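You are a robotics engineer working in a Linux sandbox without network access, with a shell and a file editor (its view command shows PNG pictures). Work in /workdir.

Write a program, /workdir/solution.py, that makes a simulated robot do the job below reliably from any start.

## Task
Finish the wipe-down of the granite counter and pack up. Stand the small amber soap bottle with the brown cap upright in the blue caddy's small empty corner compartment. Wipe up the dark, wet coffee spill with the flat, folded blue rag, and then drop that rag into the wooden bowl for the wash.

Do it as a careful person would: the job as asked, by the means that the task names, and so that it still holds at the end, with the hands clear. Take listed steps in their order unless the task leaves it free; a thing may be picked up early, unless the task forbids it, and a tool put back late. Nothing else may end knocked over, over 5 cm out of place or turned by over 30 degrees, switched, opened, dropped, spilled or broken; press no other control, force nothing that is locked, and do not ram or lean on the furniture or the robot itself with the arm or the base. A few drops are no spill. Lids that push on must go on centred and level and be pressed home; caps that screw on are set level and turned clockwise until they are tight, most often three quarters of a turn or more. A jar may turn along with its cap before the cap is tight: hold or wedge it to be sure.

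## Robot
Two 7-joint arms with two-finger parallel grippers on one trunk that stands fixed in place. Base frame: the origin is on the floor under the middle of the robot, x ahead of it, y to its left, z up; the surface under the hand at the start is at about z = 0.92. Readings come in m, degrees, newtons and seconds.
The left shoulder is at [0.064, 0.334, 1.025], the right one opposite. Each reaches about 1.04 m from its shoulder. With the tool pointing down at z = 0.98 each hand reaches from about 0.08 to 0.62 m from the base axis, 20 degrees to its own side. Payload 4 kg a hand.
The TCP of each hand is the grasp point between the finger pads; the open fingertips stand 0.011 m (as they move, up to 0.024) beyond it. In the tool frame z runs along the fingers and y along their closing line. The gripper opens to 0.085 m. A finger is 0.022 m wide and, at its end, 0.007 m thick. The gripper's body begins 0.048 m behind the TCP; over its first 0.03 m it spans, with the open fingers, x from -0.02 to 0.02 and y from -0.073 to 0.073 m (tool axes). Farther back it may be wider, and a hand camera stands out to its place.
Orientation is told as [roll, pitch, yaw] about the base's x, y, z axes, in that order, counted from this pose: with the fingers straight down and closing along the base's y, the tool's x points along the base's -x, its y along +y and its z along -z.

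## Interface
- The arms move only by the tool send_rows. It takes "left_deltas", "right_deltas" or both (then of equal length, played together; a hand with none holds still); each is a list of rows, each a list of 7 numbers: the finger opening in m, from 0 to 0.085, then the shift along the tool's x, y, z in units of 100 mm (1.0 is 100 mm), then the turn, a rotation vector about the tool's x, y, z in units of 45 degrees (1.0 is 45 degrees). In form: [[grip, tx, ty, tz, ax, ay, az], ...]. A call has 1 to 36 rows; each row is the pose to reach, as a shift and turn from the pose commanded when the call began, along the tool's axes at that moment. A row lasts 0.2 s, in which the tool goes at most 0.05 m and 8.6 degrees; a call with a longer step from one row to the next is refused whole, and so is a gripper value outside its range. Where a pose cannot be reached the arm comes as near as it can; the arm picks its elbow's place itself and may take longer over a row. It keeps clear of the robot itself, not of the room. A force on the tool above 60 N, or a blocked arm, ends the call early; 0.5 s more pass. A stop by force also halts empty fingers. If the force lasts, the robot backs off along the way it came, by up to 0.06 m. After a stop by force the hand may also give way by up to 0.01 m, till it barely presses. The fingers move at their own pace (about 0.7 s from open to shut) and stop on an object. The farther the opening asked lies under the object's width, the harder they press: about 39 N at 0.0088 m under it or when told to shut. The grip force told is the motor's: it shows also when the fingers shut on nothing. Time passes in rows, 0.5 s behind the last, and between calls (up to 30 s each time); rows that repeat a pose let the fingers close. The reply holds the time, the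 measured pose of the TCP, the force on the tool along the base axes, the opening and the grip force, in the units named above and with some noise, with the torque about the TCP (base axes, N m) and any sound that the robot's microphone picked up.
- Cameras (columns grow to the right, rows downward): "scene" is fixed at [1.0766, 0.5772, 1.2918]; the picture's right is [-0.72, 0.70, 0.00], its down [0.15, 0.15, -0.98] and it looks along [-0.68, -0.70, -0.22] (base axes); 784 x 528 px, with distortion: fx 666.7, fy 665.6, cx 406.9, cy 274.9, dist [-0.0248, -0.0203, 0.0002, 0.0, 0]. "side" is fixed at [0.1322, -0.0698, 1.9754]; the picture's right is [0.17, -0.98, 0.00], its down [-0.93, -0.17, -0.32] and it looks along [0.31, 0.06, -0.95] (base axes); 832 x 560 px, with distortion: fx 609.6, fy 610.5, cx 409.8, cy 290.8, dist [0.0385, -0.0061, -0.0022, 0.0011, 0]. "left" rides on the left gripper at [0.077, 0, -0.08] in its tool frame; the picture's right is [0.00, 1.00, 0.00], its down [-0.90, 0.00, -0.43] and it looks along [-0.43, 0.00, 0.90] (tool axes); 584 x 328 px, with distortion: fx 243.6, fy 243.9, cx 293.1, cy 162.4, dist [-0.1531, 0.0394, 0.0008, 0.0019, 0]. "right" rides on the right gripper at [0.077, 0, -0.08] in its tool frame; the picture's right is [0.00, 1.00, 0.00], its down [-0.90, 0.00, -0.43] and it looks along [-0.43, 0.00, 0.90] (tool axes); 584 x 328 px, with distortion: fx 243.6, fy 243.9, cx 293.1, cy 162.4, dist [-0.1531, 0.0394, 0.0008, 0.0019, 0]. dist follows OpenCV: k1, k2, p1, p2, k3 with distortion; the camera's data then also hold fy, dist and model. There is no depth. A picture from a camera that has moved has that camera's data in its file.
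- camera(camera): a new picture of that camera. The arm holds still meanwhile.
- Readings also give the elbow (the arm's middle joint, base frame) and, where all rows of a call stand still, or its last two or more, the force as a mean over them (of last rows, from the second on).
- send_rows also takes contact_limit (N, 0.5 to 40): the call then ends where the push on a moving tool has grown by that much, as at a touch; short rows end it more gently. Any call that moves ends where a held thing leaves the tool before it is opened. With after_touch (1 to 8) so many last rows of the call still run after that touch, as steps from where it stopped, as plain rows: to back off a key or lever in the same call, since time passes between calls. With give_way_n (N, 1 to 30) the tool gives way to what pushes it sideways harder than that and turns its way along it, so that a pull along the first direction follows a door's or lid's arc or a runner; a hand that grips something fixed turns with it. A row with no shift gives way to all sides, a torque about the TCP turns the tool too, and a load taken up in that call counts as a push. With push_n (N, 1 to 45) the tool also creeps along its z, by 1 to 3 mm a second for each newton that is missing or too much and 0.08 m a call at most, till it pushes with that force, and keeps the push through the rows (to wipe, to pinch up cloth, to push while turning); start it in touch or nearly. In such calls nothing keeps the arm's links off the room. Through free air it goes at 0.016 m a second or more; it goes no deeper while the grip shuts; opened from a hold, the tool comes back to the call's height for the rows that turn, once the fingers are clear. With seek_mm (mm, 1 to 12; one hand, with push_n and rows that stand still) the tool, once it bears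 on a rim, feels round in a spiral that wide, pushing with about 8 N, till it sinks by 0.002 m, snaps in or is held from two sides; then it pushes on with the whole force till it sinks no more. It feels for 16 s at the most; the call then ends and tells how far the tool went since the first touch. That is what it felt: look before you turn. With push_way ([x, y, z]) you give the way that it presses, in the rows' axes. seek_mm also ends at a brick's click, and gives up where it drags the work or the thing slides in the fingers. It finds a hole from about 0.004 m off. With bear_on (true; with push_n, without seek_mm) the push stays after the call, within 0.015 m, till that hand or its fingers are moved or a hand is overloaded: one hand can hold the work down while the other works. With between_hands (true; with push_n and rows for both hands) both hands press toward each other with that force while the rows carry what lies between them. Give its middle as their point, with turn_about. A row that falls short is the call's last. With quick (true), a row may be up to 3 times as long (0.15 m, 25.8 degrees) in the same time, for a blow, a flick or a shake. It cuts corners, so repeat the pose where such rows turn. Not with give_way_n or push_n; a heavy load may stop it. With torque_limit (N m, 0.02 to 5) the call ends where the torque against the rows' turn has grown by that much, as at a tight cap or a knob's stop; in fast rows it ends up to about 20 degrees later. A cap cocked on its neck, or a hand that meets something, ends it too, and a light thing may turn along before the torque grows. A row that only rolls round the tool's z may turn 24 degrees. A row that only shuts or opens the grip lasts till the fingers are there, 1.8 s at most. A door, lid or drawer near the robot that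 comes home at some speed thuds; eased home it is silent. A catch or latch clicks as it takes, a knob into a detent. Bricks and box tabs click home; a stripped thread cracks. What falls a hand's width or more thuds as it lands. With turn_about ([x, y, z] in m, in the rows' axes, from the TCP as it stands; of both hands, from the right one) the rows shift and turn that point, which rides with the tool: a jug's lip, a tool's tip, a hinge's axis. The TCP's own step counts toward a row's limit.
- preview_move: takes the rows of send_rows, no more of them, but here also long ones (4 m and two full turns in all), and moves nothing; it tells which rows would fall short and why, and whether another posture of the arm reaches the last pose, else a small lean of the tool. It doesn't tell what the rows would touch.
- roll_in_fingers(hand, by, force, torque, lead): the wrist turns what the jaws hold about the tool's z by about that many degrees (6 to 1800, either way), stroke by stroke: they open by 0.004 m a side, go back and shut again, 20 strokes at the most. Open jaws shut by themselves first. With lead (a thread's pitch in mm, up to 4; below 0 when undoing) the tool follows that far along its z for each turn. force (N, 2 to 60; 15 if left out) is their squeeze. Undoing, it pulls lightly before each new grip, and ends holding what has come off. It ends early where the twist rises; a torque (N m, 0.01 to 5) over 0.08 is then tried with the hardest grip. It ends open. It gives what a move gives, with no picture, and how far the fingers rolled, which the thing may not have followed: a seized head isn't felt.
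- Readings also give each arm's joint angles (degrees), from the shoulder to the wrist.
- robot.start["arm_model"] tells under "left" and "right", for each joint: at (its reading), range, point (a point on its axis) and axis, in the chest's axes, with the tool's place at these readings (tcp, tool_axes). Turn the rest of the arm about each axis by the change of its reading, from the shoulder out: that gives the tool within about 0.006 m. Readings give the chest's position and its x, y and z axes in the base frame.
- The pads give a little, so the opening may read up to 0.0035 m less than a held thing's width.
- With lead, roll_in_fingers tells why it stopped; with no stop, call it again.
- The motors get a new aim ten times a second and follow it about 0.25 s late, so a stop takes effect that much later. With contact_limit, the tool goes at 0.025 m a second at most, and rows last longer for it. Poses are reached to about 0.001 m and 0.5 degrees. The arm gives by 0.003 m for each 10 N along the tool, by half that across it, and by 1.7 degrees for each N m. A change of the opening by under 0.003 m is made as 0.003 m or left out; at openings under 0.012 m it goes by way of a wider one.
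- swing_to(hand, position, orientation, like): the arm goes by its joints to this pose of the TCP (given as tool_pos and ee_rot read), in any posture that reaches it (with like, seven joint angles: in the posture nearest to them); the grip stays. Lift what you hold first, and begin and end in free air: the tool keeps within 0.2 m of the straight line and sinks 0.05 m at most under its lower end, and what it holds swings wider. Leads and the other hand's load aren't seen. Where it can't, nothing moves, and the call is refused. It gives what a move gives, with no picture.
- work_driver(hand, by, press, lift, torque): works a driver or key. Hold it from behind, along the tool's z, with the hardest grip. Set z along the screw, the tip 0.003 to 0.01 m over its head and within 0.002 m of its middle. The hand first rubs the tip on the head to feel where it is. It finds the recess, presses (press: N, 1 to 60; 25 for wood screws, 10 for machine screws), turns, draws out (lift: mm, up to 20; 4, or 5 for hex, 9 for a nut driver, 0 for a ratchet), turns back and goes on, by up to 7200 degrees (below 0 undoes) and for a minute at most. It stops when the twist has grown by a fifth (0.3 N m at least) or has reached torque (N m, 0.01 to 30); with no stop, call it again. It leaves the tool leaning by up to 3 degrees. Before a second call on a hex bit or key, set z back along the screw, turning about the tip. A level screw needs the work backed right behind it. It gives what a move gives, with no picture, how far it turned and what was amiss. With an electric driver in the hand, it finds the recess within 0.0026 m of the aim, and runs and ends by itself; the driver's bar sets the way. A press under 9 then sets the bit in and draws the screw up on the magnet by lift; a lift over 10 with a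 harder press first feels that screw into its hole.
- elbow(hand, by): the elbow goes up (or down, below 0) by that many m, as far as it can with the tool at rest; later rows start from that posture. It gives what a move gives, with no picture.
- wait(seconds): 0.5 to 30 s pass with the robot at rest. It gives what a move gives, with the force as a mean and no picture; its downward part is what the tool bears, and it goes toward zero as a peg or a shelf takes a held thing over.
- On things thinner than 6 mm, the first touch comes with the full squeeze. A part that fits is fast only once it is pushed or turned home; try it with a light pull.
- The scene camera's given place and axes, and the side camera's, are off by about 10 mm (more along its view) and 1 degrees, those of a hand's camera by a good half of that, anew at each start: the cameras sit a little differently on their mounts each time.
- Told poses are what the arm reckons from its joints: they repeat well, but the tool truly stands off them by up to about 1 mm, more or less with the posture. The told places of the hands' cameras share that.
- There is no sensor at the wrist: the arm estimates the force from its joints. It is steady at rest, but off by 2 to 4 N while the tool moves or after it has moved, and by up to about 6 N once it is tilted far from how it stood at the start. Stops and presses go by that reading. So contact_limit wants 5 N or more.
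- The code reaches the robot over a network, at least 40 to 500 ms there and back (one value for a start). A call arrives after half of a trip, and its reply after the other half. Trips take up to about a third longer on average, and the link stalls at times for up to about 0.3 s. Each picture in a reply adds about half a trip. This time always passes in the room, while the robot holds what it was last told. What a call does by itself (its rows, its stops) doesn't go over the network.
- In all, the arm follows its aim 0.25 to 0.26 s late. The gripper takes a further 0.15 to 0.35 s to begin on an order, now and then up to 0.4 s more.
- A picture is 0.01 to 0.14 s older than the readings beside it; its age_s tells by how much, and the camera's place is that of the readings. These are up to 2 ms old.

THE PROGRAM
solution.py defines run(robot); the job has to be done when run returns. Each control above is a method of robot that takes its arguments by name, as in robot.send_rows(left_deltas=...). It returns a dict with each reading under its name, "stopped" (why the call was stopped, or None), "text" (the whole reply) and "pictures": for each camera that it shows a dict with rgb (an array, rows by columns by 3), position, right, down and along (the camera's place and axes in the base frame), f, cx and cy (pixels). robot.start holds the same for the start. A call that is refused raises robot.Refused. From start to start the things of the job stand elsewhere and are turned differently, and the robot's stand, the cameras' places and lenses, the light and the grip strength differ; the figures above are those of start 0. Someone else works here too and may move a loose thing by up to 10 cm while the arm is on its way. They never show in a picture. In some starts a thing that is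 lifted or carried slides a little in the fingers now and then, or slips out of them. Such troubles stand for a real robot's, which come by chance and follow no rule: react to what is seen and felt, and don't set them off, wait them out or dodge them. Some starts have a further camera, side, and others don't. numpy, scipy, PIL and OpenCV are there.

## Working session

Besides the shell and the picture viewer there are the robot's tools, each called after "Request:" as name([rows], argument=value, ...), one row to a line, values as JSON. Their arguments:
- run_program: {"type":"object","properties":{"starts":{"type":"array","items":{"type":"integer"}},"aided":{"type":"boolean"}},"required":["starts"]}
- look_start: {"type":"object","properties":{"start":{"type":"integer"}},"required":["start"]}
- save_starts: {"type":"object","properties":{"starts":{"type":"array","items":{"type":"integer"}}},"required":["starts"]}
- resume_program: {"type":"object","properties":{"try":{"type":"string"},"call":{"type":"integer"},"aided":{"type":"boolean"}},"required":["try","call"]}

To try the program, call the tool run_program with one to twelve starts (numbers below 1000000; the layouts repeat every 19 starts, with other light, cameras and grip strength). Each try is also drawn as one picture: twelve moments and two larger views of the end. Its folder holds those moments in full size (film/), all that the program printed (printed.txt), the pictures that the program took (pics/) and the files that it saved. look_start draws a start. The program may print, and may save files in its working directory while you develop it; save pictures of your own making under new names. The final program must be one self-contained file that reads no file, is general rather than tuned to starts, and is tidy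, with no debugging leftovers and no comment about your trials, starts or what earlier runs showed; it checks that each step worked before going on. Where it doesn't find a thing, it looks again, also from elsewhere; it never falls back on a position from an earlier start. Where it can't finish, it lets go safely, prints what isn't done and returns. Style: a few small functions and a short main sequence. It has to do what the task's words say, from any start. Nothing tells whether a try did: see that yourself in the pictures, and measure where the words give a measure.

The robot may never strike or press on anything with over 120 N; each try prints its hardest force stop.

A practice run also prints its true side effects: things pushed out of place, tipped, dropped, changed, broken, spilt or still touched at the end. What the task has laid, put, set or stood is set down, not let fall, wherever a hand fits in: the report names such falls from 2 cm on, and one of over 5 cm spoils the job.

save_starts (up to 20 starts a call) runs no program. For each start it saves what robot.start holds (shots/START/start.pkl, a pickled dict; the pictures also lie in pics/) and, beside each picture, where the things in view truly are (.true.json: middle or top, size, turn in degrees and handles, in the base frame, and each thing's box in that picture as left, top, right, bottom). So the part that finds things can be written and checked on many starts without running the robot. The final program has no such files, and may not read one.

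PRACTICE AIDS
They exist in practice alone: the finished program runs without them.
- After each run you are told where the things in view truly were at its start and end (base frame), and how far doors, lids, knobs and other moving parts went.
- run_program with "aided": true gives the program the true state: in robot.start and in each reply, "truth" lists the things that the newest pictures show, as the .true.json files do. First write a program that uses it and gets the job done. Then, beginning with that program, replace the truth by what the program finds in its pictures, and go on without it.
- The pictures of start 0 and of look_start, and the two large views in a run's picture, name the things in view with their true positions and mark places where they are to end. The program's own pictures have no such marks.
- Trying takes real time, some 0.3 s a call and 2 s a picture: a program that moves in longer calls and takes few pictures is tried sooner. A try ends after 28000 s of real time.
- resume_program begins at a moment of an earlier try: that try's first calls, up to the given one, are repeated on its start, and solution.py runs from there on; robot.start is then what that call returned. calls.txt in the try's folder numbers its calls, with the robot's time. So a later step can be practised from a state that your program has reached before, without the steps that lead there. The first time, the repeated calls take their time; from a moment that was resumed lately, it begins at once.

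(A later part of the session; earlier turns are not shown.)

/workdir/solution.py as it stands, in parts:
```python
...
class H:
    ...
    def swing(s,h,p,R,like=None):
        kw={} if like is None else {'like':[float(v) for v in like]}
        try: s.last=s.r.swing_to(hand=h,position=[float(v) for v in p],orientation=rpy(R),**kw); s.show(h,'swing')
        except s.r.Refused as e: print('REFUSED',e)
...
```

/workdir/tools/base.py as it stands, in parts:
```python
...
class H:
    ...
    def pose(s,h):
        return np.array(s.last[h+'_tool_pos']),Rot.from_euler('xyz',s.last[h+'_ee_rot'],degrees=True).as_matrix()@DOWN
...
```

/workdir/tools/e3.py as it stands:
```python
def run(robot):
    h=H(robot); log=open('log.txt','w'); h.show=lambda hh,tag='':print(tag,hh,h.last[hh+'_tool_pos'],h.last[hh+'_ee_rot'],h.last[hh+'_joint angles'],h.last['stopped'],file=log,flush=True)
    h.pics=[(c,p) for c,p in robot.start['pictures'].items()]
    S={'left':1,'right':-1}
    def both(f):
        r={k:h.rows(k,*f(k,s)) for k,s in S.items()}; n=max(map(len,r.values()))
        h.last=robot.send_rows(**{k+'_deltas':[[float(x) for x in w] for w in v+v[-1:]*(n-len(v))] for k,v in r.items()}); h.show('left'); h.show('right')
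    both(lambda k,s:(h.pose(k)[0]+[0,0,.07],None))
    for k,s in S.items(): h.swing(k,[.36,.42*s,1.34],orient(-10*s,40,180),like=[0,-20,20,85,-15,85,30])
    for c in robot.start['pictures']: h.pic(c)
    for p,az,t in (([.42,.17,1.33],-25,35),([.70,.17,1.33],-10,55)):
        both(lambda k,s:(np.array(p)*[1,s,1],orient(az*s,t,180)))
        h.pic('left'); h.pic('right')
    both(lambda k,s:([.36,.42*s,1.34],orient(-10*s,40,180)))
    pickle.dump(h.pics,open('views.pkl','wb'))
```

```bash
cd /workdir
ls runs/004_start0; cat runs/004_start0/log.txt | cut -c1-150
cat > sol.py <<'E'
"""Stand the soap bottle in the caddy, wipe up the coffee and drop the rag into the bowl."""
import itertools

import cv2
import numpy as np
from scipy import ndimage, optimize
from scipy.spatial.transform import Rotation

TOP = 0.92                                  # height of the counter
CELL = 0.002                                # size of a cell in a top-down map
GRID = np.stack(np.meshgrid(np.arange(0.15, 1.2, CELL), np.arange(-0.6, 0.6, CELL), indexing="ij"), -1)


def at_height(xy, z):
    xy = np.asarray(xy, float)[..., :2]
    return np.concatenate([xy, np.broadcast_to(np.asarray(z, float)[..., None], xy[..., :1].shape)], -1)


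class View:
    """A picture, white-balanced on the grey granite, with its camera's geometry."""

    def __init__(self, name, picture, fix=np.zeros(6)):
        self.name, self.picture = name, picture
        self.lens = np.array([[picture["f"], 0, picture["cx"]],
                              [0, picture.get("fy", picture["f"]), picture["cy"]], [0, 0, 1.0]])
        self.dist = np.array(picture.get("dist", np.zeros(5)), float)
        self.correct(fix)
        rgb = picture["rgb"].astype(np.float32)
        grey = (np.ptp(rgb, axis=2) < 0.25 * rgb.max(2)) & (rgb.max(2) < 220)
        self.rgb = rgb / rgb[grey].mean(0)

    def correct(self, fix):
        """Turn and shift the camera on its mount."""
        told = np.array([self.picture[key] for key in ("right", "down", "along")]).T
        self.axes = told @ Rotation.from_rotvec(fix[:3]).as_matrix()
        self.position = self.picture["position"] + told @ fix[3:]

    def project(self, points):
        local = (points - self.position) @ self.axes
        x, y = np.moveaxis(local[..., :2] / np.maximum(local[..., 2:], 1e-3), -1, 0)
        k1, k2, p1, p2 = self.dist[:4]
        r2 = x * x + y * y
        gain = np.where(r2 < 4, 1 + k1 * r2 + k2 * r2 * r2, 1) + 2 * p1 * y + 2 * p2 * x * (r2 < 4)
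        return np.stack([x * gain + p2 * r2, y * gain + p1 * r2], -1) * self.lens.diagonal()[:2] + self.lens[:2, 2]

    def rays(self, pixels):
        flat = cv2.undistortPointsIter(np.reshape(pixels, (-1, 1, 2)).astype(float), self.lens, self.dist,
                                       None, None, (cv2.TERM_CRITERIA_COUNT, 20, 0))
        return at_height(flat[:, 0], 1)

    def cast(self, rays, z):
        """Where rays, given in the camera's axes, meet the height z."""
        rays = rays @ self.axes.T
        return self.position + rays * (z - self.position[2]) / np.minimum(rays[:, 2:], -1e-3)

    def sample(self, image, points):
        """The image's values at points in the room, NaN outside the picture."""
        pixels = np.moveaxis(self.project(points)[..., ::-1], -1, 0)
        return ndimage.map_coordinates(image.astype(np.float32), pixels, order=1, cval=np.nan)


def granite_matches(maps, patch=40, reach=26):
    """Pairs of map cells that show the same patch of speckles in two top-down maps."""
    pairs = []
    for i, j in itertools.product(*(range(reach, size - patch - reach, patch) for size in GRID.shape[:2])):
        piece = maps[0][i:i + patch, j:j + patch]
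        around = maps[1][i - reach:i + patch + reach, j - reach:j + patch + reach]
        if not piece.std() > 0.5 or np.isnan(around).mean() > 0.3:
            continue
        score = cv2.matchTemplate(np.nan_to_num(around), piece, cv2.TM_CCOEFF_NORMED)
        _, best, _, (v, u) = cv2.minMaxLoc(score)
        if best > 0.5 and 0 < min(u, v) and max(u, v) < 2 * reach:
            peak = [(c - a) / (2 * (2 * b - a - c)) for a, b, c in (score[u - 1:u + 2, v], score[u, v - 1:v + 2])]
            middle = GRID[i:i + patch, j:j + patch].mean((0, 1))
            pairs.append([middle, middle + (np.array([u, v]) + peak - reach) * CELL])
    return np.reshape(pairs, (-1, 2, 2))


def speckle_map(view):
    grey = view.rgb.mean(2)
    detail = grey - cv2.GaussianBlur(grey, (0, 0), 4)
    return view.sample(detail / np.sqrt(cv2.GaussianBlur(detail ** 2, (0, 0), 6) + 0.003), at_height(GRID, TOP))


def calibrate(views):
    """Find how each camera truly sits, so that the granite's pattern lies alike in all views."""
    names = sorted({view.name for view in views})
    spread = np.tile([0.015] * 3 + [0.008] * 3, len(names))

    def misfit(x):
        for view in views:
            view.correct((x * spread).reshape(-1, 6)[names.index(view.name)])
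        gaps = [(a.cast(rays_a, TOP) - b.cast(rays_b, TOP))[:, :2].ravel() for a, b, rays_a, rays_b in matches]
        return np.concatenate([0.5 * x, *[gap / 0.001 for gap in gaps]])

    x = np.zeros(len(spread))
    for reach in (26, 6):
        matches = []
        for (a, map_a), (b, map_b) in itertools.combinations([(view, speckle_map(view)) for view in views], 2):
            points = at_height(granite_matches((map_a, map_b), reach=reach), TOP)
            if len(points) >= 3:
                matches.append((a, b, a.rays(a.project(points[:, 0])), b.rays(b.project(points[:, 1]))))
        for loss in ("soft_l1", "cauchy"):
            x = optimize.least_squares(misfit, x, loss=loss, max_nfev=40).x
    r = misfit(x)[len(x):]
    calibrate.stat = len(r) // 2, np.median(abs(r)), {n: sum(len(m[2]) for m in matches if n in (m[0].name, m[1].name)) for n in names}
    return dict(zip(names, (x * spread).reshape(-1, 6)))
E
cat > tools/tc.py <<'E'
import sys,pickle,time,numpy as np
sys.path.insert(0,'.'); from sol import *
np.set_printoptions(precision=2,suppress=True,linewidth=170)
for s in (0,3,7,10,13):
    P=pickle.load(open(f'runs/004_start{s}/views.pkl','rb'))
    t=time.time(); V=[View(*p) for p in P]; f=calibrate(V); print(s,calibrate.stat,round(time.time()-t,1))
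    g=calibrate([View(*p) for p in P if p[0] in('left','right')])
    for n in f: print('   ',n,np.degrees(f[n][:3]),f[n][3:]*1e3,*( ['| hands only diff',np.degrees(g[n][:3]-f[n][:3]),(g[n][3:]-f[n][3:])*1e3] if n in g else []))
    pickle.dump(f,open(f'runs/004_start{s}/fix.pkl','wb'))
E
python3 tools/tc.py
```

```text
calls.txt
film
film.png
log.txt
pics
printed.txt
solution.py
views.pkl
 left [0.3726, 0.0442, 1.259] [-0.6, -0.4, -0.1] [37.8, 20.1, -8.7, 42.0, 3.2, 117.4, 135.6] None
 right [0.3631, -0.2822, 1.1982] [0.0, -0.1, 0.0] [-57.4, 25.2, -105.5, 77.4, 25.6, 107.9, 138.8] None
swing left [0.3598, 0.4199, 1.3403] [-0.2, 40.0, 170.1] [-0.9, -20.0, 23.3, 78.6, -13.9, 86.1, 31.9] None
swing right [0.3598, -0.4193, 1.3401] [0.0, 40.3, -169.9] [-0.1, -20.2, 23.8, 78.8, -13.9, 85.9, 31.9] None
 left [0.4195, 0.1699, 1.3302] [-0.1, 34.9, 154.7] [4.6, -8.6, -13.1, 71.2, -5.9, 82.5, 6.0] None
 right [0.4201, -0.1701, 1.3297] [0.0, 34.7, -155.3] [5.4, -8.5, -12.8, 71.1, -5.4, 82.5, 5.1] None
 left [0.6988, 0.1717, 1.3319] [0.2, 55.2, 170.1] [8.1, 14.2, -11.7, 62.2, 12.2, 49.3, -11.1] None
 right [0.7002, -0.1696, 1.3296] [-0.4, 54.9, -170.0] [8.6, 14.6, -11.1, 62.0, 11.7, 49.4, -10.8] None
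 left [0.3613, 0.4184, 1.3395] [0.1, 39.9, 170.1] [-8.6, -18.7, 20.2, 78.5, -17.8, 87.1, 35.3] None
 right [0.3607, -0.4192, 1.3399] [0.0, 40.1, -169.9] [-8.6, -18.8, 20.4, 78.6, -18.0, 87.1, 35.7] None
0 (2488, np.float64(0.5359291501483426), {'left': 1366, 'right': 1321, 'scene': 594, 'side': 1081}) 9.2
    left [-0.01 -0.2  -0.4 ] [ 5.99 -0.19 -0.1 ] | hands only diff [ 0.06 -0.03 -0.06] [ 0.35  0.49 -0.13]
    right [-0.16  0.32  0.13] [ 0.76  5.1  -5.33] | hands only diff [-0.18 -0.06 -0.12] [ 1.11 -3.19  0.01]
    scene [-0.4  -0.04  0.76] [ 9.02 -7.46  8.72]
    side [ 0.07 -0.2   0.21] [ 4.15 -1.3   4.17]
3 (2634, np.float64(0.2665908246787946), {'left': 1461, 'right': 1380, 'scene': 933, 'side': 836}) 7.6
    left [0.22 0.68 0.23] [-0.1  -9.21  5.1 ] | hands only diff [-0.01  0.    0.01] [-0.02 -0.12  0.09]
    right [0.47 0.09 0.28] [-1.65  4.74 -4.95] | hands only diff [-0.01 -0.01 -0.  ] [-0.01 -0.11  0.03]
    scene [ 0.12 -0.09  0.22] [ 1.59  4.69 16.34]
    side [0.04 0.23 0.47] [0.26 6.07 3.67]
7 (2489, np.float64(0.21163049342837192), {'left': 1265, 'right': 1317, 'scene': 894, 'side': 893}) 7.6
    left [0.38 0.05 0.11] [5.1  3.25 9.07] | hands only diff [-0.   -0.01  0.01] [ 0.11 -0.07 -0.14]
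    right [-0.82 -0.46  0.39] [ -0.18  -1.1  -18.59] | hands only diff [-0.04  0.    0.  ] [ 0.02 -0.35  0.03]
    scene [ 0.31 -0.2  -1.1 ] [ -5.05   4.88 -11.45]
    side [-0.09 -0.12  0.53] [3.25 0.3  3.92]
10 (2418, np.float64(0.15591459628694349), {'left': 1274, 'right': 1310, 'scene': 755, 'side': 902}) 5.7
    left [-0.5  -0.32 -0.3 ] [ 4.25 -0.33  2.7 ] | hands only diff [-0.  0.  0.] [-0.02 -0.08  0.04]
    right [-0.11 -0.19  0.48] [ -0.92   0.43 -10.  ] | hands only diff [ 0.  0. -0.] [-0.03 -0.    0.01]
    scene [ 0.8  -0.56 -0.44] [-10.17  -3.83   4.66]
    side [-0.52  0.64 -0.17] [-0.69  0.7  -9.81]
13 (2647, np.float64(0.31097116236261657), {'left': 1408, 'right': 1399, 'scene': 726, 'side': 1106}) 6.1
    left [ 0.12 -0.02 -0.66] [-0.13 -1.73  1.55] | hands only diff [-0.    0.    0.02] [-0.01 -0.05  0.02]
    right [ 0.29 -0.39 -0.64] [ 2.77 -1.09 -4.36] | hands only diff [-0.01 -0.01 -0.01] [ 0.1  -0.16  0.14]
    scene [0.23 0.02 0.33] [ 0.8   1.36 -7.21]
    side [-0.19  0.45  0.3 ] [-0.05 -3.71  0.29]
```

```bash
cd /workdir; cat > tools/tc2.py <<'E'
import sys,pickle,time,numpy as np
sys.path.insert(0,'.'); from sol import *
np.set_printoptions(precision=1,suppress=True,linewidth=170)
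for s in (0,13):
    P=pickle.load(open(f'runs/004_start{s}/views.pkl','rb')); f=pickle.load(open(f'runs/004_start{s}/fix.pkl','rb'))
    V=[View(*p,f[p[0]]) for p in P]; M=[speckle_map(v) for v in V]
    for i in range(len(V)):
        d=np.concatenate([np.diff(granite_matches((M[i],M[j]),reach=6),axis=1)[:,0] for j in range(len(V)) if j!=i])*1e3
        print(s,V[i].name,V[i].picture['age_s'],len(d),np.median(d,0),np.median(abs(d),0),end=' | ' if i%2==0 else '\n')
E
python3 tools/tc2.py; python3 - <<'E'
import cv2,pickle,numpy as np
ims=[]
for s in (7,13):
    P=pickle.load(open(f'runs/004_start{s}/views.pkl','rb'))
    H=[p['rgb'][:,:,::-1] for n,p in P[4:] if n in('left','right')]
    ims+=[np.hstack(H[0::2]),np.hstack(H[1::2])]
cv2.imwrite('out/g.png',np.vstack(ims))
E
```

```text
0 scene 0.03 333 [-0. -0.] [0.2 0.1] | 0 right 0.026 278 [-5.1 -0.5] [5.1 0.6]
0 left 0.025 431 [0.2 1.1] [0.6 1.1] | 0 side 0.028 537 [0. 0.] [0.3 0.3]
0 scene 0.05 333 [ 0. -0.] [0.2 0.1] | 0 right 0.019 454 [0.4 0.5] [0.4 0.6]
0 left 0.048 402 [-0.7  0.1] [0.9 0.3] | 0 side 0.024 699 [ 0. -0.] [0.3 0.3]
0 left 0.032 516 [1.  0.2] [1.  0.4] | 0 right 0.029 489 [-0.1 -0.5] [0.5 0.5]
0 left 0.041 267 [-0.2 -0.2] [0.9 0.8] | 0 right 0.029 305 [-1.6 -0.5] [1.7 0.6]
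13 scene 0.088 403 [ 0. -0.] [0.1 0.1] | 13 right 0.103 330 [-0.8 -0.1] [0.8 0.4]
13 left 0.093 351 [0.8 0.3] [0.8 0.4] | 13 side 0.098 584 [-0.  0.] [0.2 0.2]
13 scene 0.092 404 [ 0. -0.] [0.1 0.1] | 13 right 0.084 468 [0.2 0.1] [0.3 0.4]
13 left 0.103 485 [-0.3 -0.2] [0.4 0.3] | 13 side 0.081 681 [-0.  0.] [0.2 0.2]
13 left 0.087 517 [ 0.5 -0. ] [0.5 0.3] | 13 right 0.107 529 [-0.3 -0.2] [0.4 0.3]
13 left 0.11 311 [0.4 0.6] [0.4 0.6] | 13 right 0.083 340 [-0.5 -0.1] [0.6 0.4]
```

View /workdir/out/g.png

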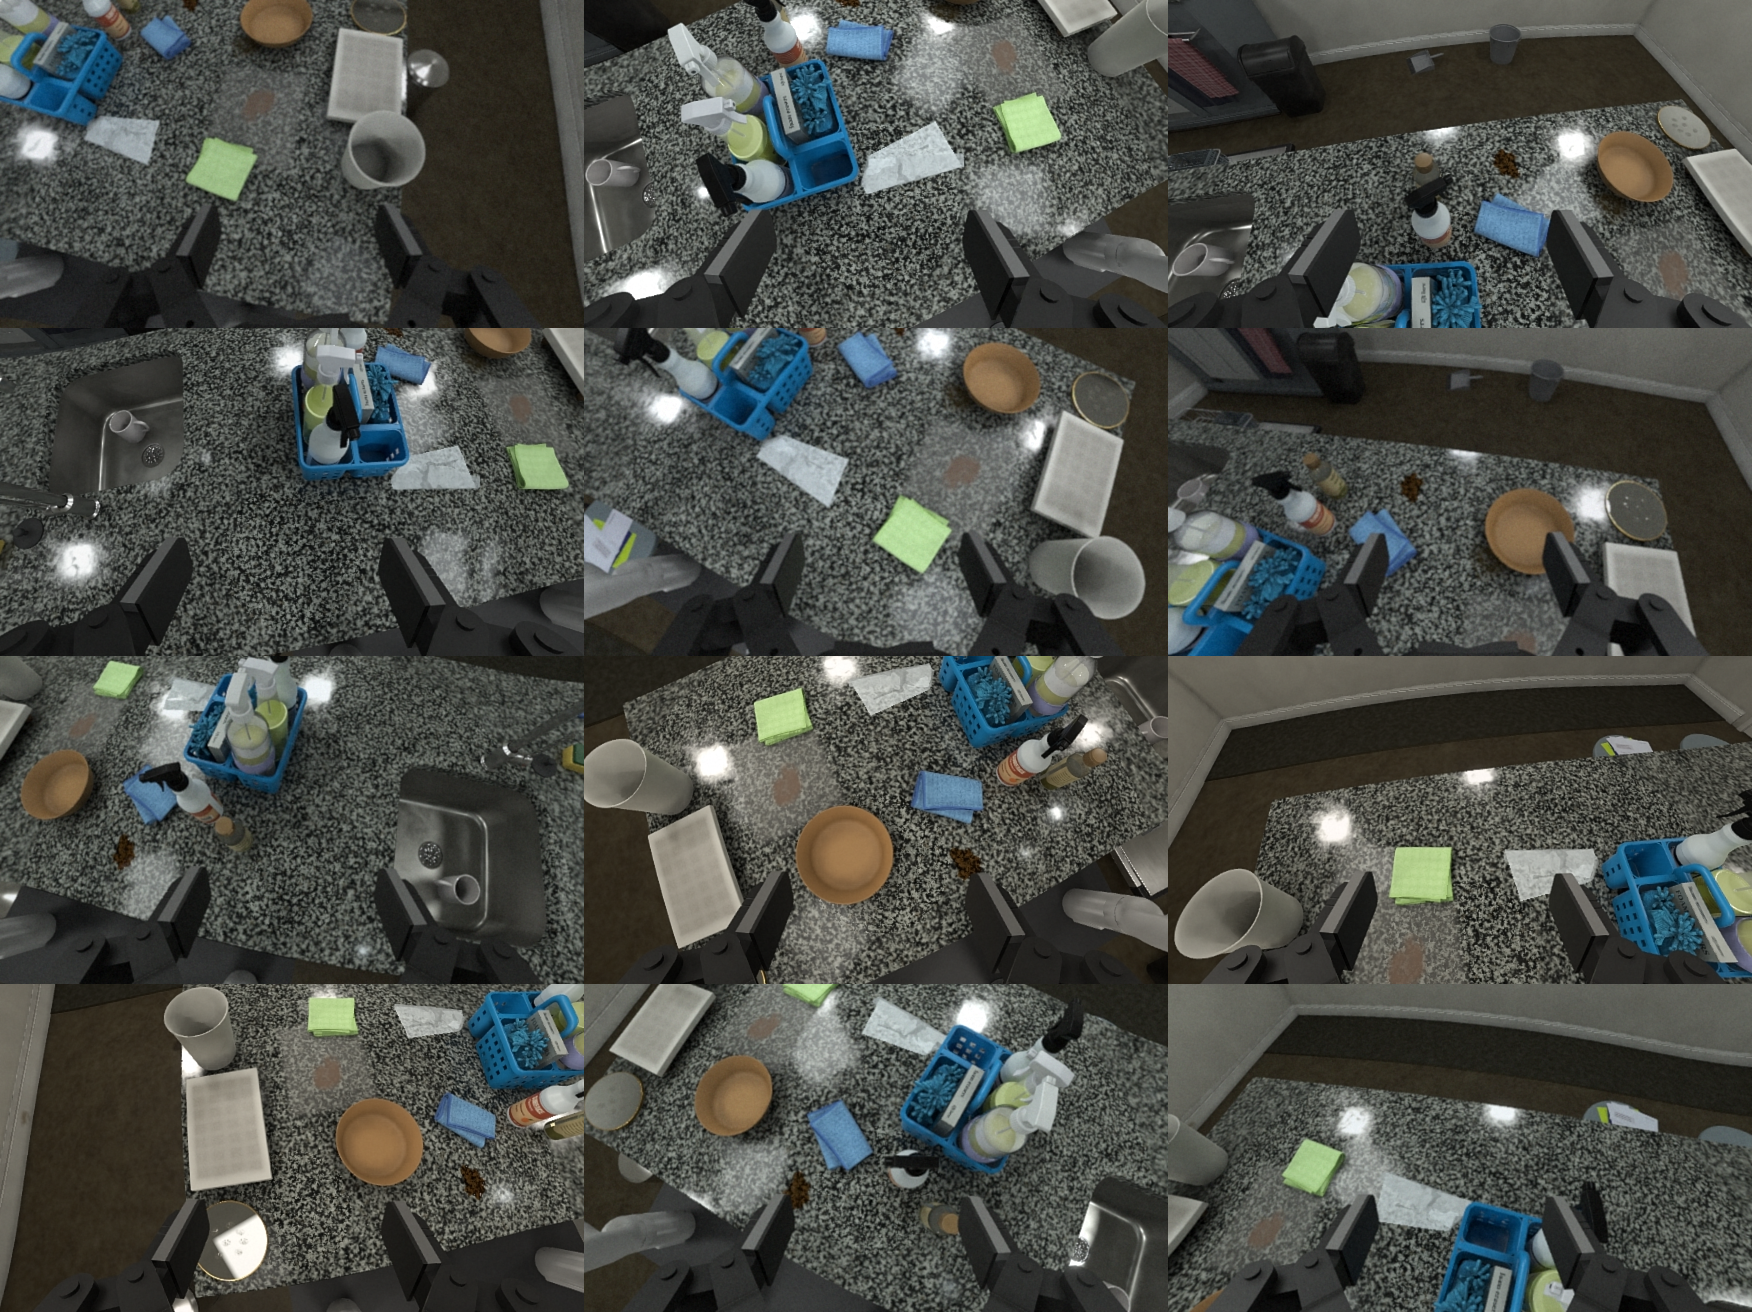

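```bash
cd /workdir
cat > tools/data.py <<'E'
import sys,pickle,json,glob,os,numpy as np
sys.path.insert(0,'/workdir'); from sol import *
np.set_printoptions(precision=3,suppress=True,linewidth=170)
def truth(s):
    T={}
    for f in glob.glob(f'/workdir/shots/{s%19}/pics/*.true.json'):
        for t in json.load(open(f))['things']:
            if t['name'] in('soap bottle','small caddy well','wooden bowl'): T[t['name']]=t
    w=np.array(T['small caddy well']['top'][:2]); B=w[0]<.6
    tf=(lambda p:np.array([1.3-p[0],-p[1]])) if B else (lambda p:np.array([p[0],p[1]+w[1]+.213]))
    return dict(well=w,yaw=np.radians(174 if B else -6),bottle=np.array(T['soap bottle']['centre'][:2]),bowl=np.array(T['wooden bowl']['centre'][:2]),
      rag=tf([.502,-.034]),spill=tf([.35,-.02]),spray=tf([.49,-.198]),caddy=tf([.679,-.257]),tf=tf,nozzle=np.radians(-66 if B else 114))
def start_views(s):
    d=pickle.load(open(f'/workdir/shots/{s}/start.pkl','rb')); c=f'/workdir/shots/{s}/fix.pkl'
    if not os.path.exists(c): pickle.dump(calibrate([View(*p) for p in d['pictures'].items()]),open(c,'wb'))
    f=pickle.load(open(c,'rb')); return [View(n,p,f[n]) for n,p in d['pictures'].items()]
def survey(s):
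    P=pickle.load(open(f'/workdir/runs/004_start{s}/views.pkl','rb')); f=pickle.load(open(f'/workdir/runs/004_start{s}/fix.pkl','rb'))
    return [View(*p,f[p[0]]) for p in P]
E
cat > tools/col.py <<'E'
from data import *
S={}
for s in range(19):
    T=truth(s); V=start_views(s)+(survey(s)[4:] if s in(0,3,7,10,13) else [])
    pts=dict(cap=at_height(T['bottle'],1.066),bowl=at_height(T['bowl'],.94),rag=at_height(T['rag'],.94),spill=at_height(T['spill'],.92),well=at_height(T['well'],1.0),
       redlabel=at_height(T['spray'],1.0),peach=at_height(T['spray'],.96),soaplabel=at_height(T['bottle'],.97),mitt=at_height(T['tf']([.64,-.185]),1.02),stain=at_height(T['tf']([.51,.16]),.92),pink=at_height(T['tf']([.70,.275]),.92))
    for v in V:
        hsv=cv2.cvtColor(cv2.GaussianBlur(v.rgb,(0,0),1.2),cv2.COLOR_RGB2HSV)
        for k,p in pts.items():
            u=np.round(v.project(p)).astype(int)
            if 0<=u[0]<hsv.shape[1] and 0<=u[1]<hsv.shape[0] and hsv[u[1],u[0],1]>.16 and hsv[u[1],u[0],2]>.2: S.setdefault(k,[]).append(hsv[u[1],u[0]])
np.set_printoptions(precision=2)
for k,a in S.items():
    a=np.array(a); print(k,len(a),*[n+str(np.percentile(a[:,i],[3,10,50,90,97])) for i,n in enumerate('HSV')])
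E
cd tools; time python3 col.py
```

```text
bowl 97 H[27.41 28.13 29.12 30.02 30.43] S[0.41 0.42 0.45 0.47 0.49] V[1.31 1.47 1.81 2.1  2.22]
rag 102 H[210.78 211.03 211.7  212.67 213.15] S[0.4  0.41 0.44 0.46 0.46] V[1.65 1.81 2.11 2.37 2.51]
spill 88 H[21.91 24.98 31.51 32.77 33.18] S[0.3  0.36 0.7  0.79 0.82] V[0.36 0.43 0.55 0.67 0.82]
well 86 H[205.36 205.59 207.76 210.76 211.76] S[0.47 0.63 0.87 0.96 0.97] V[0.57 0.65 1.05 1.82 2.06]
redlabel 21 H[  5.31   7.57  11.58  17.98 160.22] S[0.2  0.23 0.34 0.44 0.6 ] V[0.99 1.16 1.37 1.69 1.74]
peach 76 H[  9.45  11.39  16.04  32.79 204.69] S[0.28 0.32 0.47 0.65 0.77] V[0.71 0.95 1.38 1.72 1.75]
mitt 90 H[201.34 201.84 202.83 204.11 204.75] S[0.49 0.62 0.68 0.74 0.79] V[0.62 0.79 1.2  1.61 1.72]
soaplabel 68 H[31.48 38.39 43.36 46.55 48.65] S[0.18 0.21 0.27 0.33 0.41] V[0.84 1.02 1.32 1.52 1.55]
cap 74 H[ 28.63  29.93  31.55  32.53 205.43] S[0.25 0.31 0.4  0.43 0.44] V[0.95 1.14 1.45 1.67 1.85]
pink 74 H[15.03 15.93 18.48 20.11 28.04] S[0.17 0.17 0.2  0.22 0.49] V[0.98 1.05 1.27 1.45 1.63]
stain 42 H[27.2  27.96 28.73 31.3  32.53] S[0.31 0.38 0.46 0.5  0.51] V[0.56 0.64 1.5  1.74 1.81]
numpy/_core/fromnumeric.py:3860: RuntimeWarning: Mean of empty slice.
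  return _methods._mean(a, axis=axis, dtype=dtype,
numpy/_core/_methods.py:144: RuntimeWarning: invalid value encountered in scalar divide
  ret = ret.dtype.type(ret / rcount)

real	0m38.848s
user	0m39.933s
sys	0m1.960s
```

```bash
cd /workdir
cd tools; cat > rect.py <<'E'
from data import *
z=float(sys.argv[1]); ims=[]
u,v=np.meshgrid(np.arange(-.15,.15,.0006),np.arange(.14,-.14,-.0006))
for s,V in ((13,survey(13)[11]),(7,survey(7)[8]),(14,start_views(14)[3]),(12,start_views(12)[3]),(4,start_views(4)[3]),(4,start_views(4)[0])):
    T=truth(s); c,sn=np.cos(T['yaw']),np.sin(T['yaw'])
    P=at_height(np.stack([T['caddy'][0]+c*u-sn*v,T['caddy'][1]+sn*u+c*v],-1),z)
    im=np.stack([V.sample(V.rgb[:,:,k],P) for k in (2,1,0)],-1); im=np.clip(np.nan_to_num(im)*100,0,255).astype(np.uint8).copy()
    px=lambda a,b:(int(round((a+.15)/.0006)),int(round((.14-b)/.0006)))
    cv2.rectangle(im,px(-.123,.1075),px(.123,-.1075),(0,255,255),1); cv2.rectangle(im,px(.082-.027,.053+.041),px(.082+.027,.053-.041),(0,0,255),1)
    ims.append(im)
cv2.imwrite('../out/g.png',np.vstack([np.hstack(ims[:3]),np.hstack(ims[3:])]))
E
python3 rect.py 1.02
```

```text
(no output)
```

View /workdir/out/g.png

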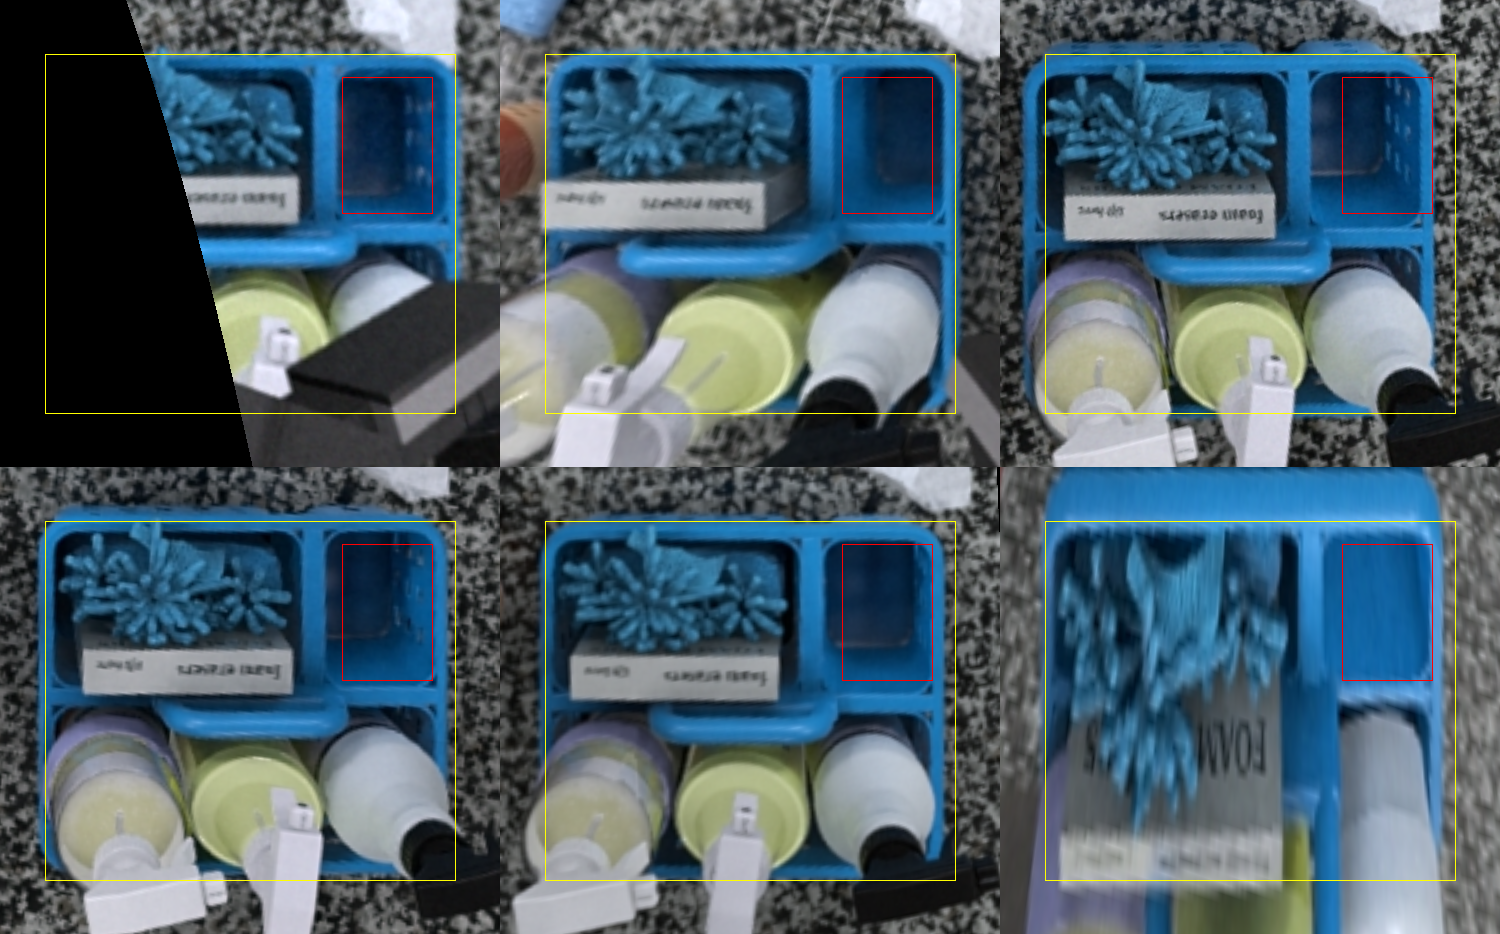

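```bash
cd /workdir
cat >> sol.py <<'E'


# Hue, saturation and brightness (granite is 1) of the things, each from low to high.
COLOURS = {
    "caddy": ((195, 0.58, 0.3), (222, 1.0, 9)),
    "rag": ((206, 0.30, 1.0), (224, 0.56, 9)),
    "tan": ((23, 0.30, 0.75), (37, 0.60, 9)),
    "coffee": ((15, 0.55, 0.2), (42, 1.0, 0.95)),
    "red": ((0, 0.42, 0.6), (17, 1.0, 9)),
    "black": ((0, 0, 0), (360, 1.0, 0.45)),
}


def mask(view, colour):
    hsv = cv2.cvtColor(cv2.GaussianBlur(view.rgb, (0, 0), 0.8), cv2.COLOR_RGB2HSV)
    return cv2.inRange(hsv, *COLOURS[colour]) / np.float32(255)


def colour_map(views, colour, z, bulge=0.0):
    """Top-down map of how many views show the colour at the height z."""
    total = 0
    for view in views:
        toward = view.position[:2] - GRID
        points = GRID + bulge * toward / np.linalg.norm(toward, axis=-1, keepdims=True)
        total = total + np.nan_to_num(view.sample(mask(view, colour), at_height(points, z)))
    return total


def find_blob(views, colour, z, radius, bulge=0.0):
    """Middle of the round patch of a colour on which the views agree best, and how many agree."""
    votes = colour_map(views, colour, z, bulge)
    narrow, wide = (cv2.GaussianBlur(votes, (0, 0), k * radius / CELL) for k in (0.6, 1.2))
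    score = (narrow - wide) / 0.46
    top = score > score.max() - 0.1 * abs(score.max()) - 1e-9
    labels = ndimage.label(top)[0]
    return GRID[labels == labels.flat[score.argmax()]].mean(0), score.max()


def place(pose, points):
    """Points of a thing's own plan, for the thing at pose (x, y, yaw)."""
    c, s = np.cos(pose[2]), np.sin(pose[2])
    return np.asarray(pose[:2]) + np.asarray(points) @ [[c, s], [-s, c]]


RIM = np.array([0.123, 0.1075])
RIM_Z = 1.016
WELL = np.array([0.082, 0.053])


def find_caddy(views):
    """Pose of the caddy: a blue rim, blue all over on the well's side, bottles on the other."""
    votes = cv2.resize(colour_map(views, "caddy", RIM_Z), None, fx=0.5, fy=0.5, interpolation=cv2.INTER_AREA)
    cells = np.stack(np.mgrid[-45:46, -45:46], -1) * 2 * CELL
    found = []
    for yaw in np.radians(np.arange(0, 360, 5)):
        own = place((0, 0, -yaw), cells)
        edge = (abs(own) - RIM).max(-1)
        blue = (edge < 0) & ((edge > -0.01) | (own[..., 1] > 0))
        rest = ~blue & (edge < 0.03)
        score = cv2.filter2D(votes, -1, blue / blue.sum() - rest / rest.sum(), borderType=cv2.BORDER_CONSTANT)
        found.append((score.max(), *GRID[::2, ::2].reshape(-1, 2)[score.argmax()], yaw))
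    return np.array(max(found)[1:]), max(found)[0]


def fit_rim(views, pose, rim=RIM, z=RIM_Z):
    """Refine the caddy's pose on the outer edge of its rim."""
    along = np.linspace(-0.82, 0.82, 30)[:, None]
    normals = np.repeat([[1, 0], [0, 1], [-1, 0], [0, -1]], len(along), 0)
    edge = (normals + np.tile(along, (4, 1)) * normals[:, ::-1]) * rim
    blues = [np.clip(cv2.GaussianBlur(view.rgb[..., 2] - view.rgb[..., 0], (0, 0), 1), 0, 1.6) for view in views]

    def dullness(step, width):
        points = at_height(place(pose + step * [1, 1, 8], [edge - width * normals, edge + width * normals]), z)
        return sum(np.nansum(np.minimum(np.diff(view.sample(blue, points), axis=0), 0))
                   for view, blue in zip(views, blues))

    step = np.zeros(3)
    for width in (0.008, 0.0025):
        simplex = step + width * np.vstack([np.zeros(3), np.eye(3)])
        fit = optimize.minimize(dullness, step, (width,), "Nelder-Mead", options={"initial_simplex": simplex, "xatol": 1e-4, "fatol": 0.1})
        step = fit.x
    return pose + step * [1, 1, 8], -fit.fun
E
cd tools; cat > tf.py <<'E'
from data import *
import time
np.set_printoptions(precision=1)
for s in (0,3,7,10,13):
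    T=truth(s); A=survey(s)
    for tag,V in (('all',A[4:]),('noside',[v for v in A[4:] if v.name!='side']),('hands',[v for v in A[4:] if v.name in('left','right')])):
        t=time.time(); o=[]
        for k,args in dict(bottle=('tan',1.058,.017),bowl=('tan',.955,.095),rag=('rag',.938,.06),spill=('coffee',TOP,.03),spray=('red',1.0,.03,.024)).items():
            p,sc=find_blob(V,*args); o.append(f'{k}{(p-T[k])*1e3} {sc:.1f}')
        c,sc=find_caddy(V); c2,s2=fit_rim(V,c)
        print(s,tag,*o,'well',(place(c,WELL)-T['well'])*1e3,'%.1f'%sc,(place(c2,WELL)-T['well'])*1e3,'%.1f %.0f'%(np.degrees(c2[2]-T['yaw'])%360,s2),'%.1fs'%(time.time()-t))
E
python3 tf.py
```

```text
0 all bottle[-1.2  0.5] 6.3 bowl[-0.2 -5.1] 5.5 rag[-3.7 -3.8] 5.6 spill[ 3.7 11.4] 3.7 spray[ 2.8 15.6] 1.2 well [-5.7  6.7] 3.7 [-0.5  3.4] 0.0 226 4.7s
0 noside bottle[-1.2  0.1] 5.3 bowl[-1.4 -6.7] 4.6 rag[-3.9 -3.9] 4.7 spill[ 4.8 11.8] 2.8 spray[ 6.7 18.6] 1.1 well [-5.7  6.7] 3.2 [-0.3  3.6] 0.1 166 4.0s
0 hands bottle[-1.  0.] 4.6 bowl[ 3.2 -4. ] 3.7 rag[-3.4 -1.7] 3.8 spill[ 4.8 11.8] 2.8 spray[-10.8  11.7] 0.8 well [-5.7  6.7] 2.8 [-0.2  3.4] 359.9 148 3.1s
3 all bottle[0.2 1. ] 3.4 bowl[-5.9 -0.9] 6.5 rag[1.4 5.2] 6.9 spill[-5.9 -9.6] 5.9 spray[-8.6 -0.5] 2.4 well [-6.  1.] 3.9 [-0.2 -0.5] 359.9 277 3.4s
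3 noside bottle[-0.1  1.2] 2.4 bowl[-8.2 -1. ] 5.5 rag[1.5 4.5] 6.0 spill[-6.3 -9.6] 5.0 spray[-7.9 -1.5] 2.1 well [-6.  1.] 3.3 [ 0.1 -0.4] 359.9 210 2.9s
3 hands bottle[-0.1  1.1] 1.6 bowl[-6.2 -2.9] 4.5 rag[1.3 5.1] 5.1 spill[-7.5 -9.9] 4.2 spray[-13.7  -3.3] 1.7 well [-2.  5.] 2.8 [ 0.2 -0.3] 359.9 201 2.6s
7 all bottle[ 0.8 -0.2] 3.4 bowl[-1.1  1.8] 6.4 rag[2.1 4.9] 7.1 spill[ -9.9 -12. ] 3.9 spray[-11.9  -7.1] 2.1 well [-6.  1.] 3.9 [-1.  -1.5] 359.8 274 3.5s
7 noside bottle[ 0.7 -0.6] 2.4 bowl[-2.7  2.7] 5.4 rag[2.4 4.8] 6.2 spill[-11.4 -12.4] 3.0 spray[-11.7  -9.5] 1.8 well [-6.  1.] 3.3 [-0.8 -1.4] 359.8 214 3.0s
7 hands bottle[1.4 0.1] 1.7 bowl[-2.9 -2.2] 4.5 rag[1.5 5.2] 5.2 spill[-11.6 -12.4] 3.0 spray[-14.4  -3.8] 1.6 well [-6.  1.] 2.9 [-0.8 -1.5] 359.9 204 3.2s
10 all bottle[-0.2 -0.9] 4.5 bowl[-1.7 -1.1] 5.9 rag[-3.1 -3.3] 5.6 spill[ 4.1 11.9] 3.6 spray[ 5.  18.2] 1.2 well [-1.7  6.7] 4.0 [0.5 3.1] 360.0 253 4.3s
10 noside bottle[-0.2 -0.9] 3.5 bowl[-1.  -1.3] 4.9 rag[-3.6 -3. ] 4.7 spill[ 5.  12.3] 2.7 spray[ 3.7 20.7] 1.1 well [-5.7  6.7] 3.4 [0.2 3.1] 360.0 190 3.0s
10 hands bottle[-0.2 -0.9] 2.8 bowl[2.4 2.3] 3.9 rag[-2.6 -1.8] 3.8 spill[ 5.  12.3] 2.7 spray[-8.  14.2] 0.7 well [-5.7  6.7] 2.9 [-0.  3.] 360.0 147 2.9s
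13 all bottle[1.3 1.9] 4.4 bowl[ 1.9 -1.1] 5.9 rag[-3.3 -5.3] 5.5 spill[ 4.7 10.1] 4.5 spray[ 1.1 16. ] 1.4 well [-1.7  2.7] 3.7 [2.6 0.8] 359.8 259 3.5s
13 noside bottle[0.7 1.4] 3.4 bowl[ 2.1 -1. ] 4.9 rag[-4.3 -5.7] 4.6 spill[ 5.5 10.3] 3.6 spray[ 0.6 17. ] 1.3 well [-1.7  2.7] 3.1 [2.5 0.8] 359.9 207 3.4s
13 hands bottle[1.6 1.1] 2.8 bowl[4.1 5.6] 4.0 rag[-3.2 -5.3] 3.7 spill[ 5.4 10.3] 3.6 spray[-7.5  6.4] 0.9 well [-151.2   59.2] 2.7 [-156.7   55.9] 179.1 54 2.9s
```

```bash
cd /workdir/tools; sed -i 's/spill=tf(\[.35,-.02\])/spill=tf([.355,-.009])/' data.py; cat > crop.py <<'E'
from data import *
ims=[]
for s in (7,13,0):
    T=truth(s)
    for v in survey(s)[4:]:
        c=v.project(at_height(T['spray'],1.03)); H,W=v.rgb.shape[:2]
        if not(0<c[0]<W and 0<c[1]<H): continue
        k=2.0*110/(v.lens[0,0]*.28/np.linalg.norm(v.position-at_height(T['spray'],1.03)))*1.1
        M=np.array([[k,0,110-k*c[0]],[0,k,110-k*c[1]]]); im=cv2.warpAffine(np.clip(v.rgb[:,:,::-1]*90,0,255).astype(np.uint8),M,(220,220))
        for z in (.92,1.0,1.04,1.08,1.13): cv2.circle(im,tuple(np.round(M@np.r_[v.project(at_height(T['spray'],z)),1]).astype(int).tolist()),1,(0,255,0),-1)
        hsv=cv2.cvtColor(v.rgb,cv2.COLOR_RGB2HSV); print(s,v.name,[np.round([v.sample(hsv[...,j],at_height([T['spray']],z))[0] for j in (1,2)],2).tolist() for z in (1.045,1.125)])
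        ims.append(im)
while len(ims)%7: ims.append(ims[0]*0)
cv2.imwrite('../out/g.png',np.vstack([np.hstack(ims[i:i+7]) for i in range(0,len(ims),7)]))
E
python3 crop.py | sed 's/0000[0-9]*//g; s/9999[0-9]*//g' | paste - - -
```

```text
7 scene [[0.1, 2.01], [0.03, 0.31]]	7 right [[nan, nan], [nan, nan]]	7 left [[0.09, 2.07], [nan, nan]]
7 side [[0.1, 1.94], [0.31, 0.18]]	7 left [[0.12, 1.62], [nan, nan]]	7 left [[0.25, 0.37], [0.09, 0.36]]
7 right [[0.12, 1.91], [0.12, 0.25]]	13 scene [[0.09, 2.18], [0.15, 0.14]]	13 right [[0.05, 1.73], [0.11, 0.17]]
13 left [[0.09, 2.14], [nan, nan]]	13 side [[0.09, 2.16], [0.07, 0.2]]	13 left [[0.09, 1.64], [0.05, 0.23]]
13 right [[0.05, 0.34], [0.07, 0.27]]	0 scene [[0.1, 2.0], [0.07, 0.15]]	0 right [[0.05, 1.71], [0.05, 0.28]]
0 side [[0.05, 1.82], [0.03, 0.20]]	0 left [[0.1, 1.95], [0.05, 0.37]]	0 right [[0.02, 0.47], [0.09, 0.20]]
```

View /workdir/out/g.png

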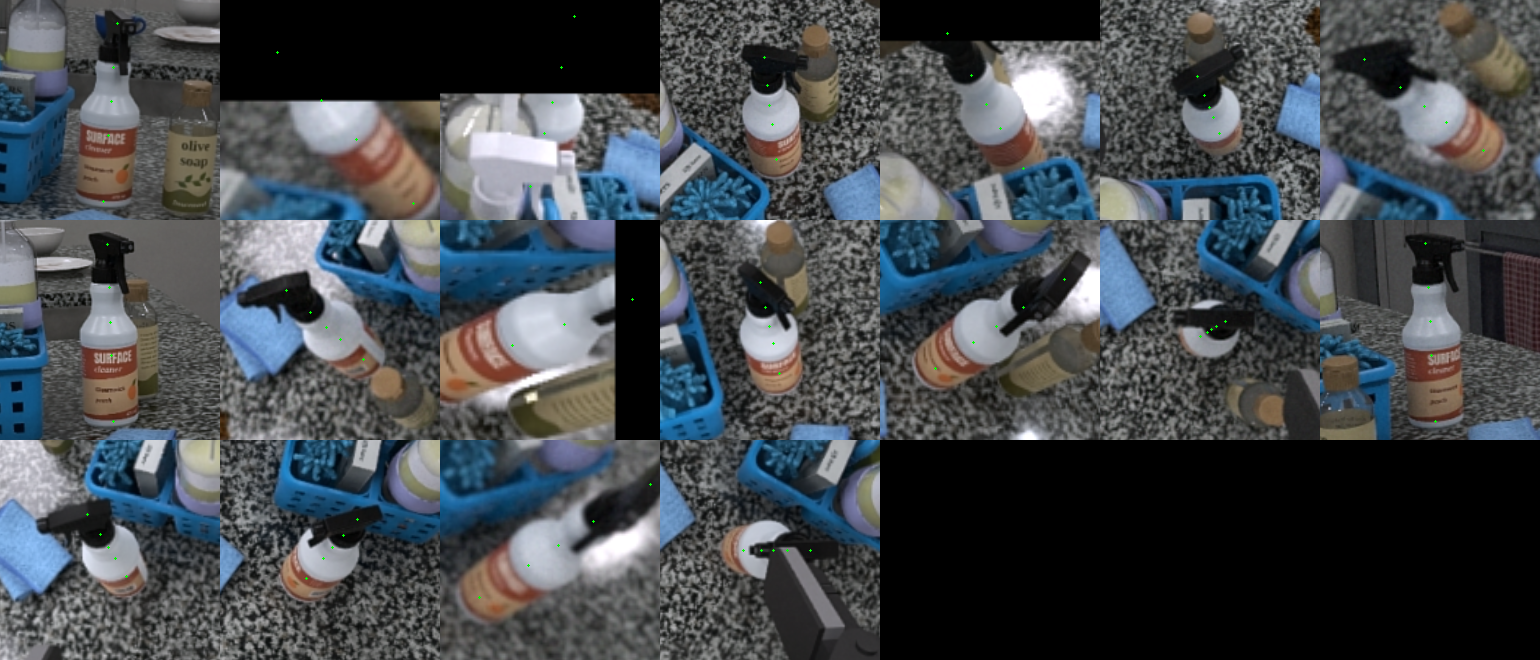

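```bash
cd /workdir; python3 - <<'E'
s=open('sol.py').read()
a=s.index('def colour_map'); b=s.index('def place(')
s=s[:a]+'''def votes(views, colour, z, cells=GRID):
    """For each cell of a top-down map, how many views show the colour there at the height z."""
    return sum(np.nan_to_num(view.sample(mask(view, colour), at_height(cells, z))) for view in views)


def blobs(views, colour, z, radius):
    """Top-down map of how many views show a round patch of the colour and size at the height z."""
    seen = votes(views, colour, z)
    narrow, wide = (cv2.GaussianBlur(seen, (0, 0), k * radius / CELL) for k in (0.6, 1.2))
    return (narrow - wide) / 0.46


def peak(score, near=(0, 0), within=np.inf):
    score = np.where(np.linalg.norm(GRID - near[:2], axis=-1) < within, np.maximum(score, 0), 0)
    labels = ndimage.label(score >= 0.9 * score.max())[0]
    return GRID[labels == labels.flat[score.argmax()]].mean(0), score.max()


'''+s[b:]
s=s.replace('''    "black":''','''    "white": ((0, 0, 1.55), (360, 0.18, 2.5)),
    "black":''')
open('sol.py','w').write(s)
E
cd tools; cat > tf.py <<'E'
from data import *
np.set_printoptions(precision=0)
for s in (0,3,7,10,13):
    T=truth(s); A=survey(s)
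    for tag,V in (('all',A[4:]),('hands',[v for v in A[4:] if v.name in('left','right')])):
        r,sc=peak(blobs(V,'red',.995,.035)); o=[(r-T['spray'])*1e3,'%.1f'%sc]
        W=blobs(V,'white',1.035,.03); K=blobs(V,'black',1.10,.018)
        for m in (W,K,W+K,W+2*K): p,sc=peak(m,r,.05); o+=[(p-T['spray'])*1e3,'%.1f'%sc]
        a=np.radians(np.arange(0,360,10)); d=np.stack([np.cos(a),np.sin(a)],-1)
        v=votes(V,'black',1.132,p+d[:,None]*np.linspace(.02,.045,8)[:,None]).mean(1)
        print(s,tag,*o,np.round((np.degrees(a[v.argmax()]-T['nozzle'])+180)%360-180))
E
python3 tf.py
```

```text
0 all [ 7. 32.] 1.0 [-8.  5.] 3.4 [2. 3.] 3.3 [-1.  5.] 6.5 [0. 4.] 9.8 -4.0
0 hands [-12.  31.] 0.6 [-6.  7.] 1.9 [4. 2.] 2.0 [2. 4.] 3.7 [3. 3.] 5.7 -4.0
3 all [-23. -12.] 1.6 [-8. -5.] 5.0 [ 6. -1.] 3.8 [-1. -2.] 8.4 [ 1. -1.] 12.1 -4.0
3 hands [-26. -13.] 1.4 [-12.  -7.] 3.4 [7. 1.] 2.3 [-3. -2.] 5.3 [ 0. -1.] 7.5 -4.0
7 all [-23. -18.] 1.7 [-10.  -5.] 5.2 [ 3. -1.] 3.9 [-3. -3.] 8.7 [-1. -2.] 12.5 -4.0
7 hands [-27. -14.] 1.2 [-13.  -4.] 3.6 [4. 0.] 2.5 [-4. -2.] 5.7 [-2. -1.] 8.0 -4.0
10 all [ 8. 33.] 1.1 [0. 2.] 3.1 [1. 3.] 3.5 [1. 3.] 6.6 [1. 3.] 10.1 -4.0
10 hands [-10.  33.] 0.6 [-4.  7.] 1.9 [4. 2.] 2.1 [2. 3.] 3.9 [3. 3.] 6.1 -4.0
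13 all [ 3. 33.] 1.3 [-1.  2.] 4.0 [1. 1.] 3.8 [1. 2.] 7.7 [1. 1.] 11.5 -4.0
13 hands [-9. 26.] 0.6 [-5.  0.] 2.6 [3. 2.] 2.4 [1. 1.] 4.9 [2. 1.] 7.2 -4.0
```

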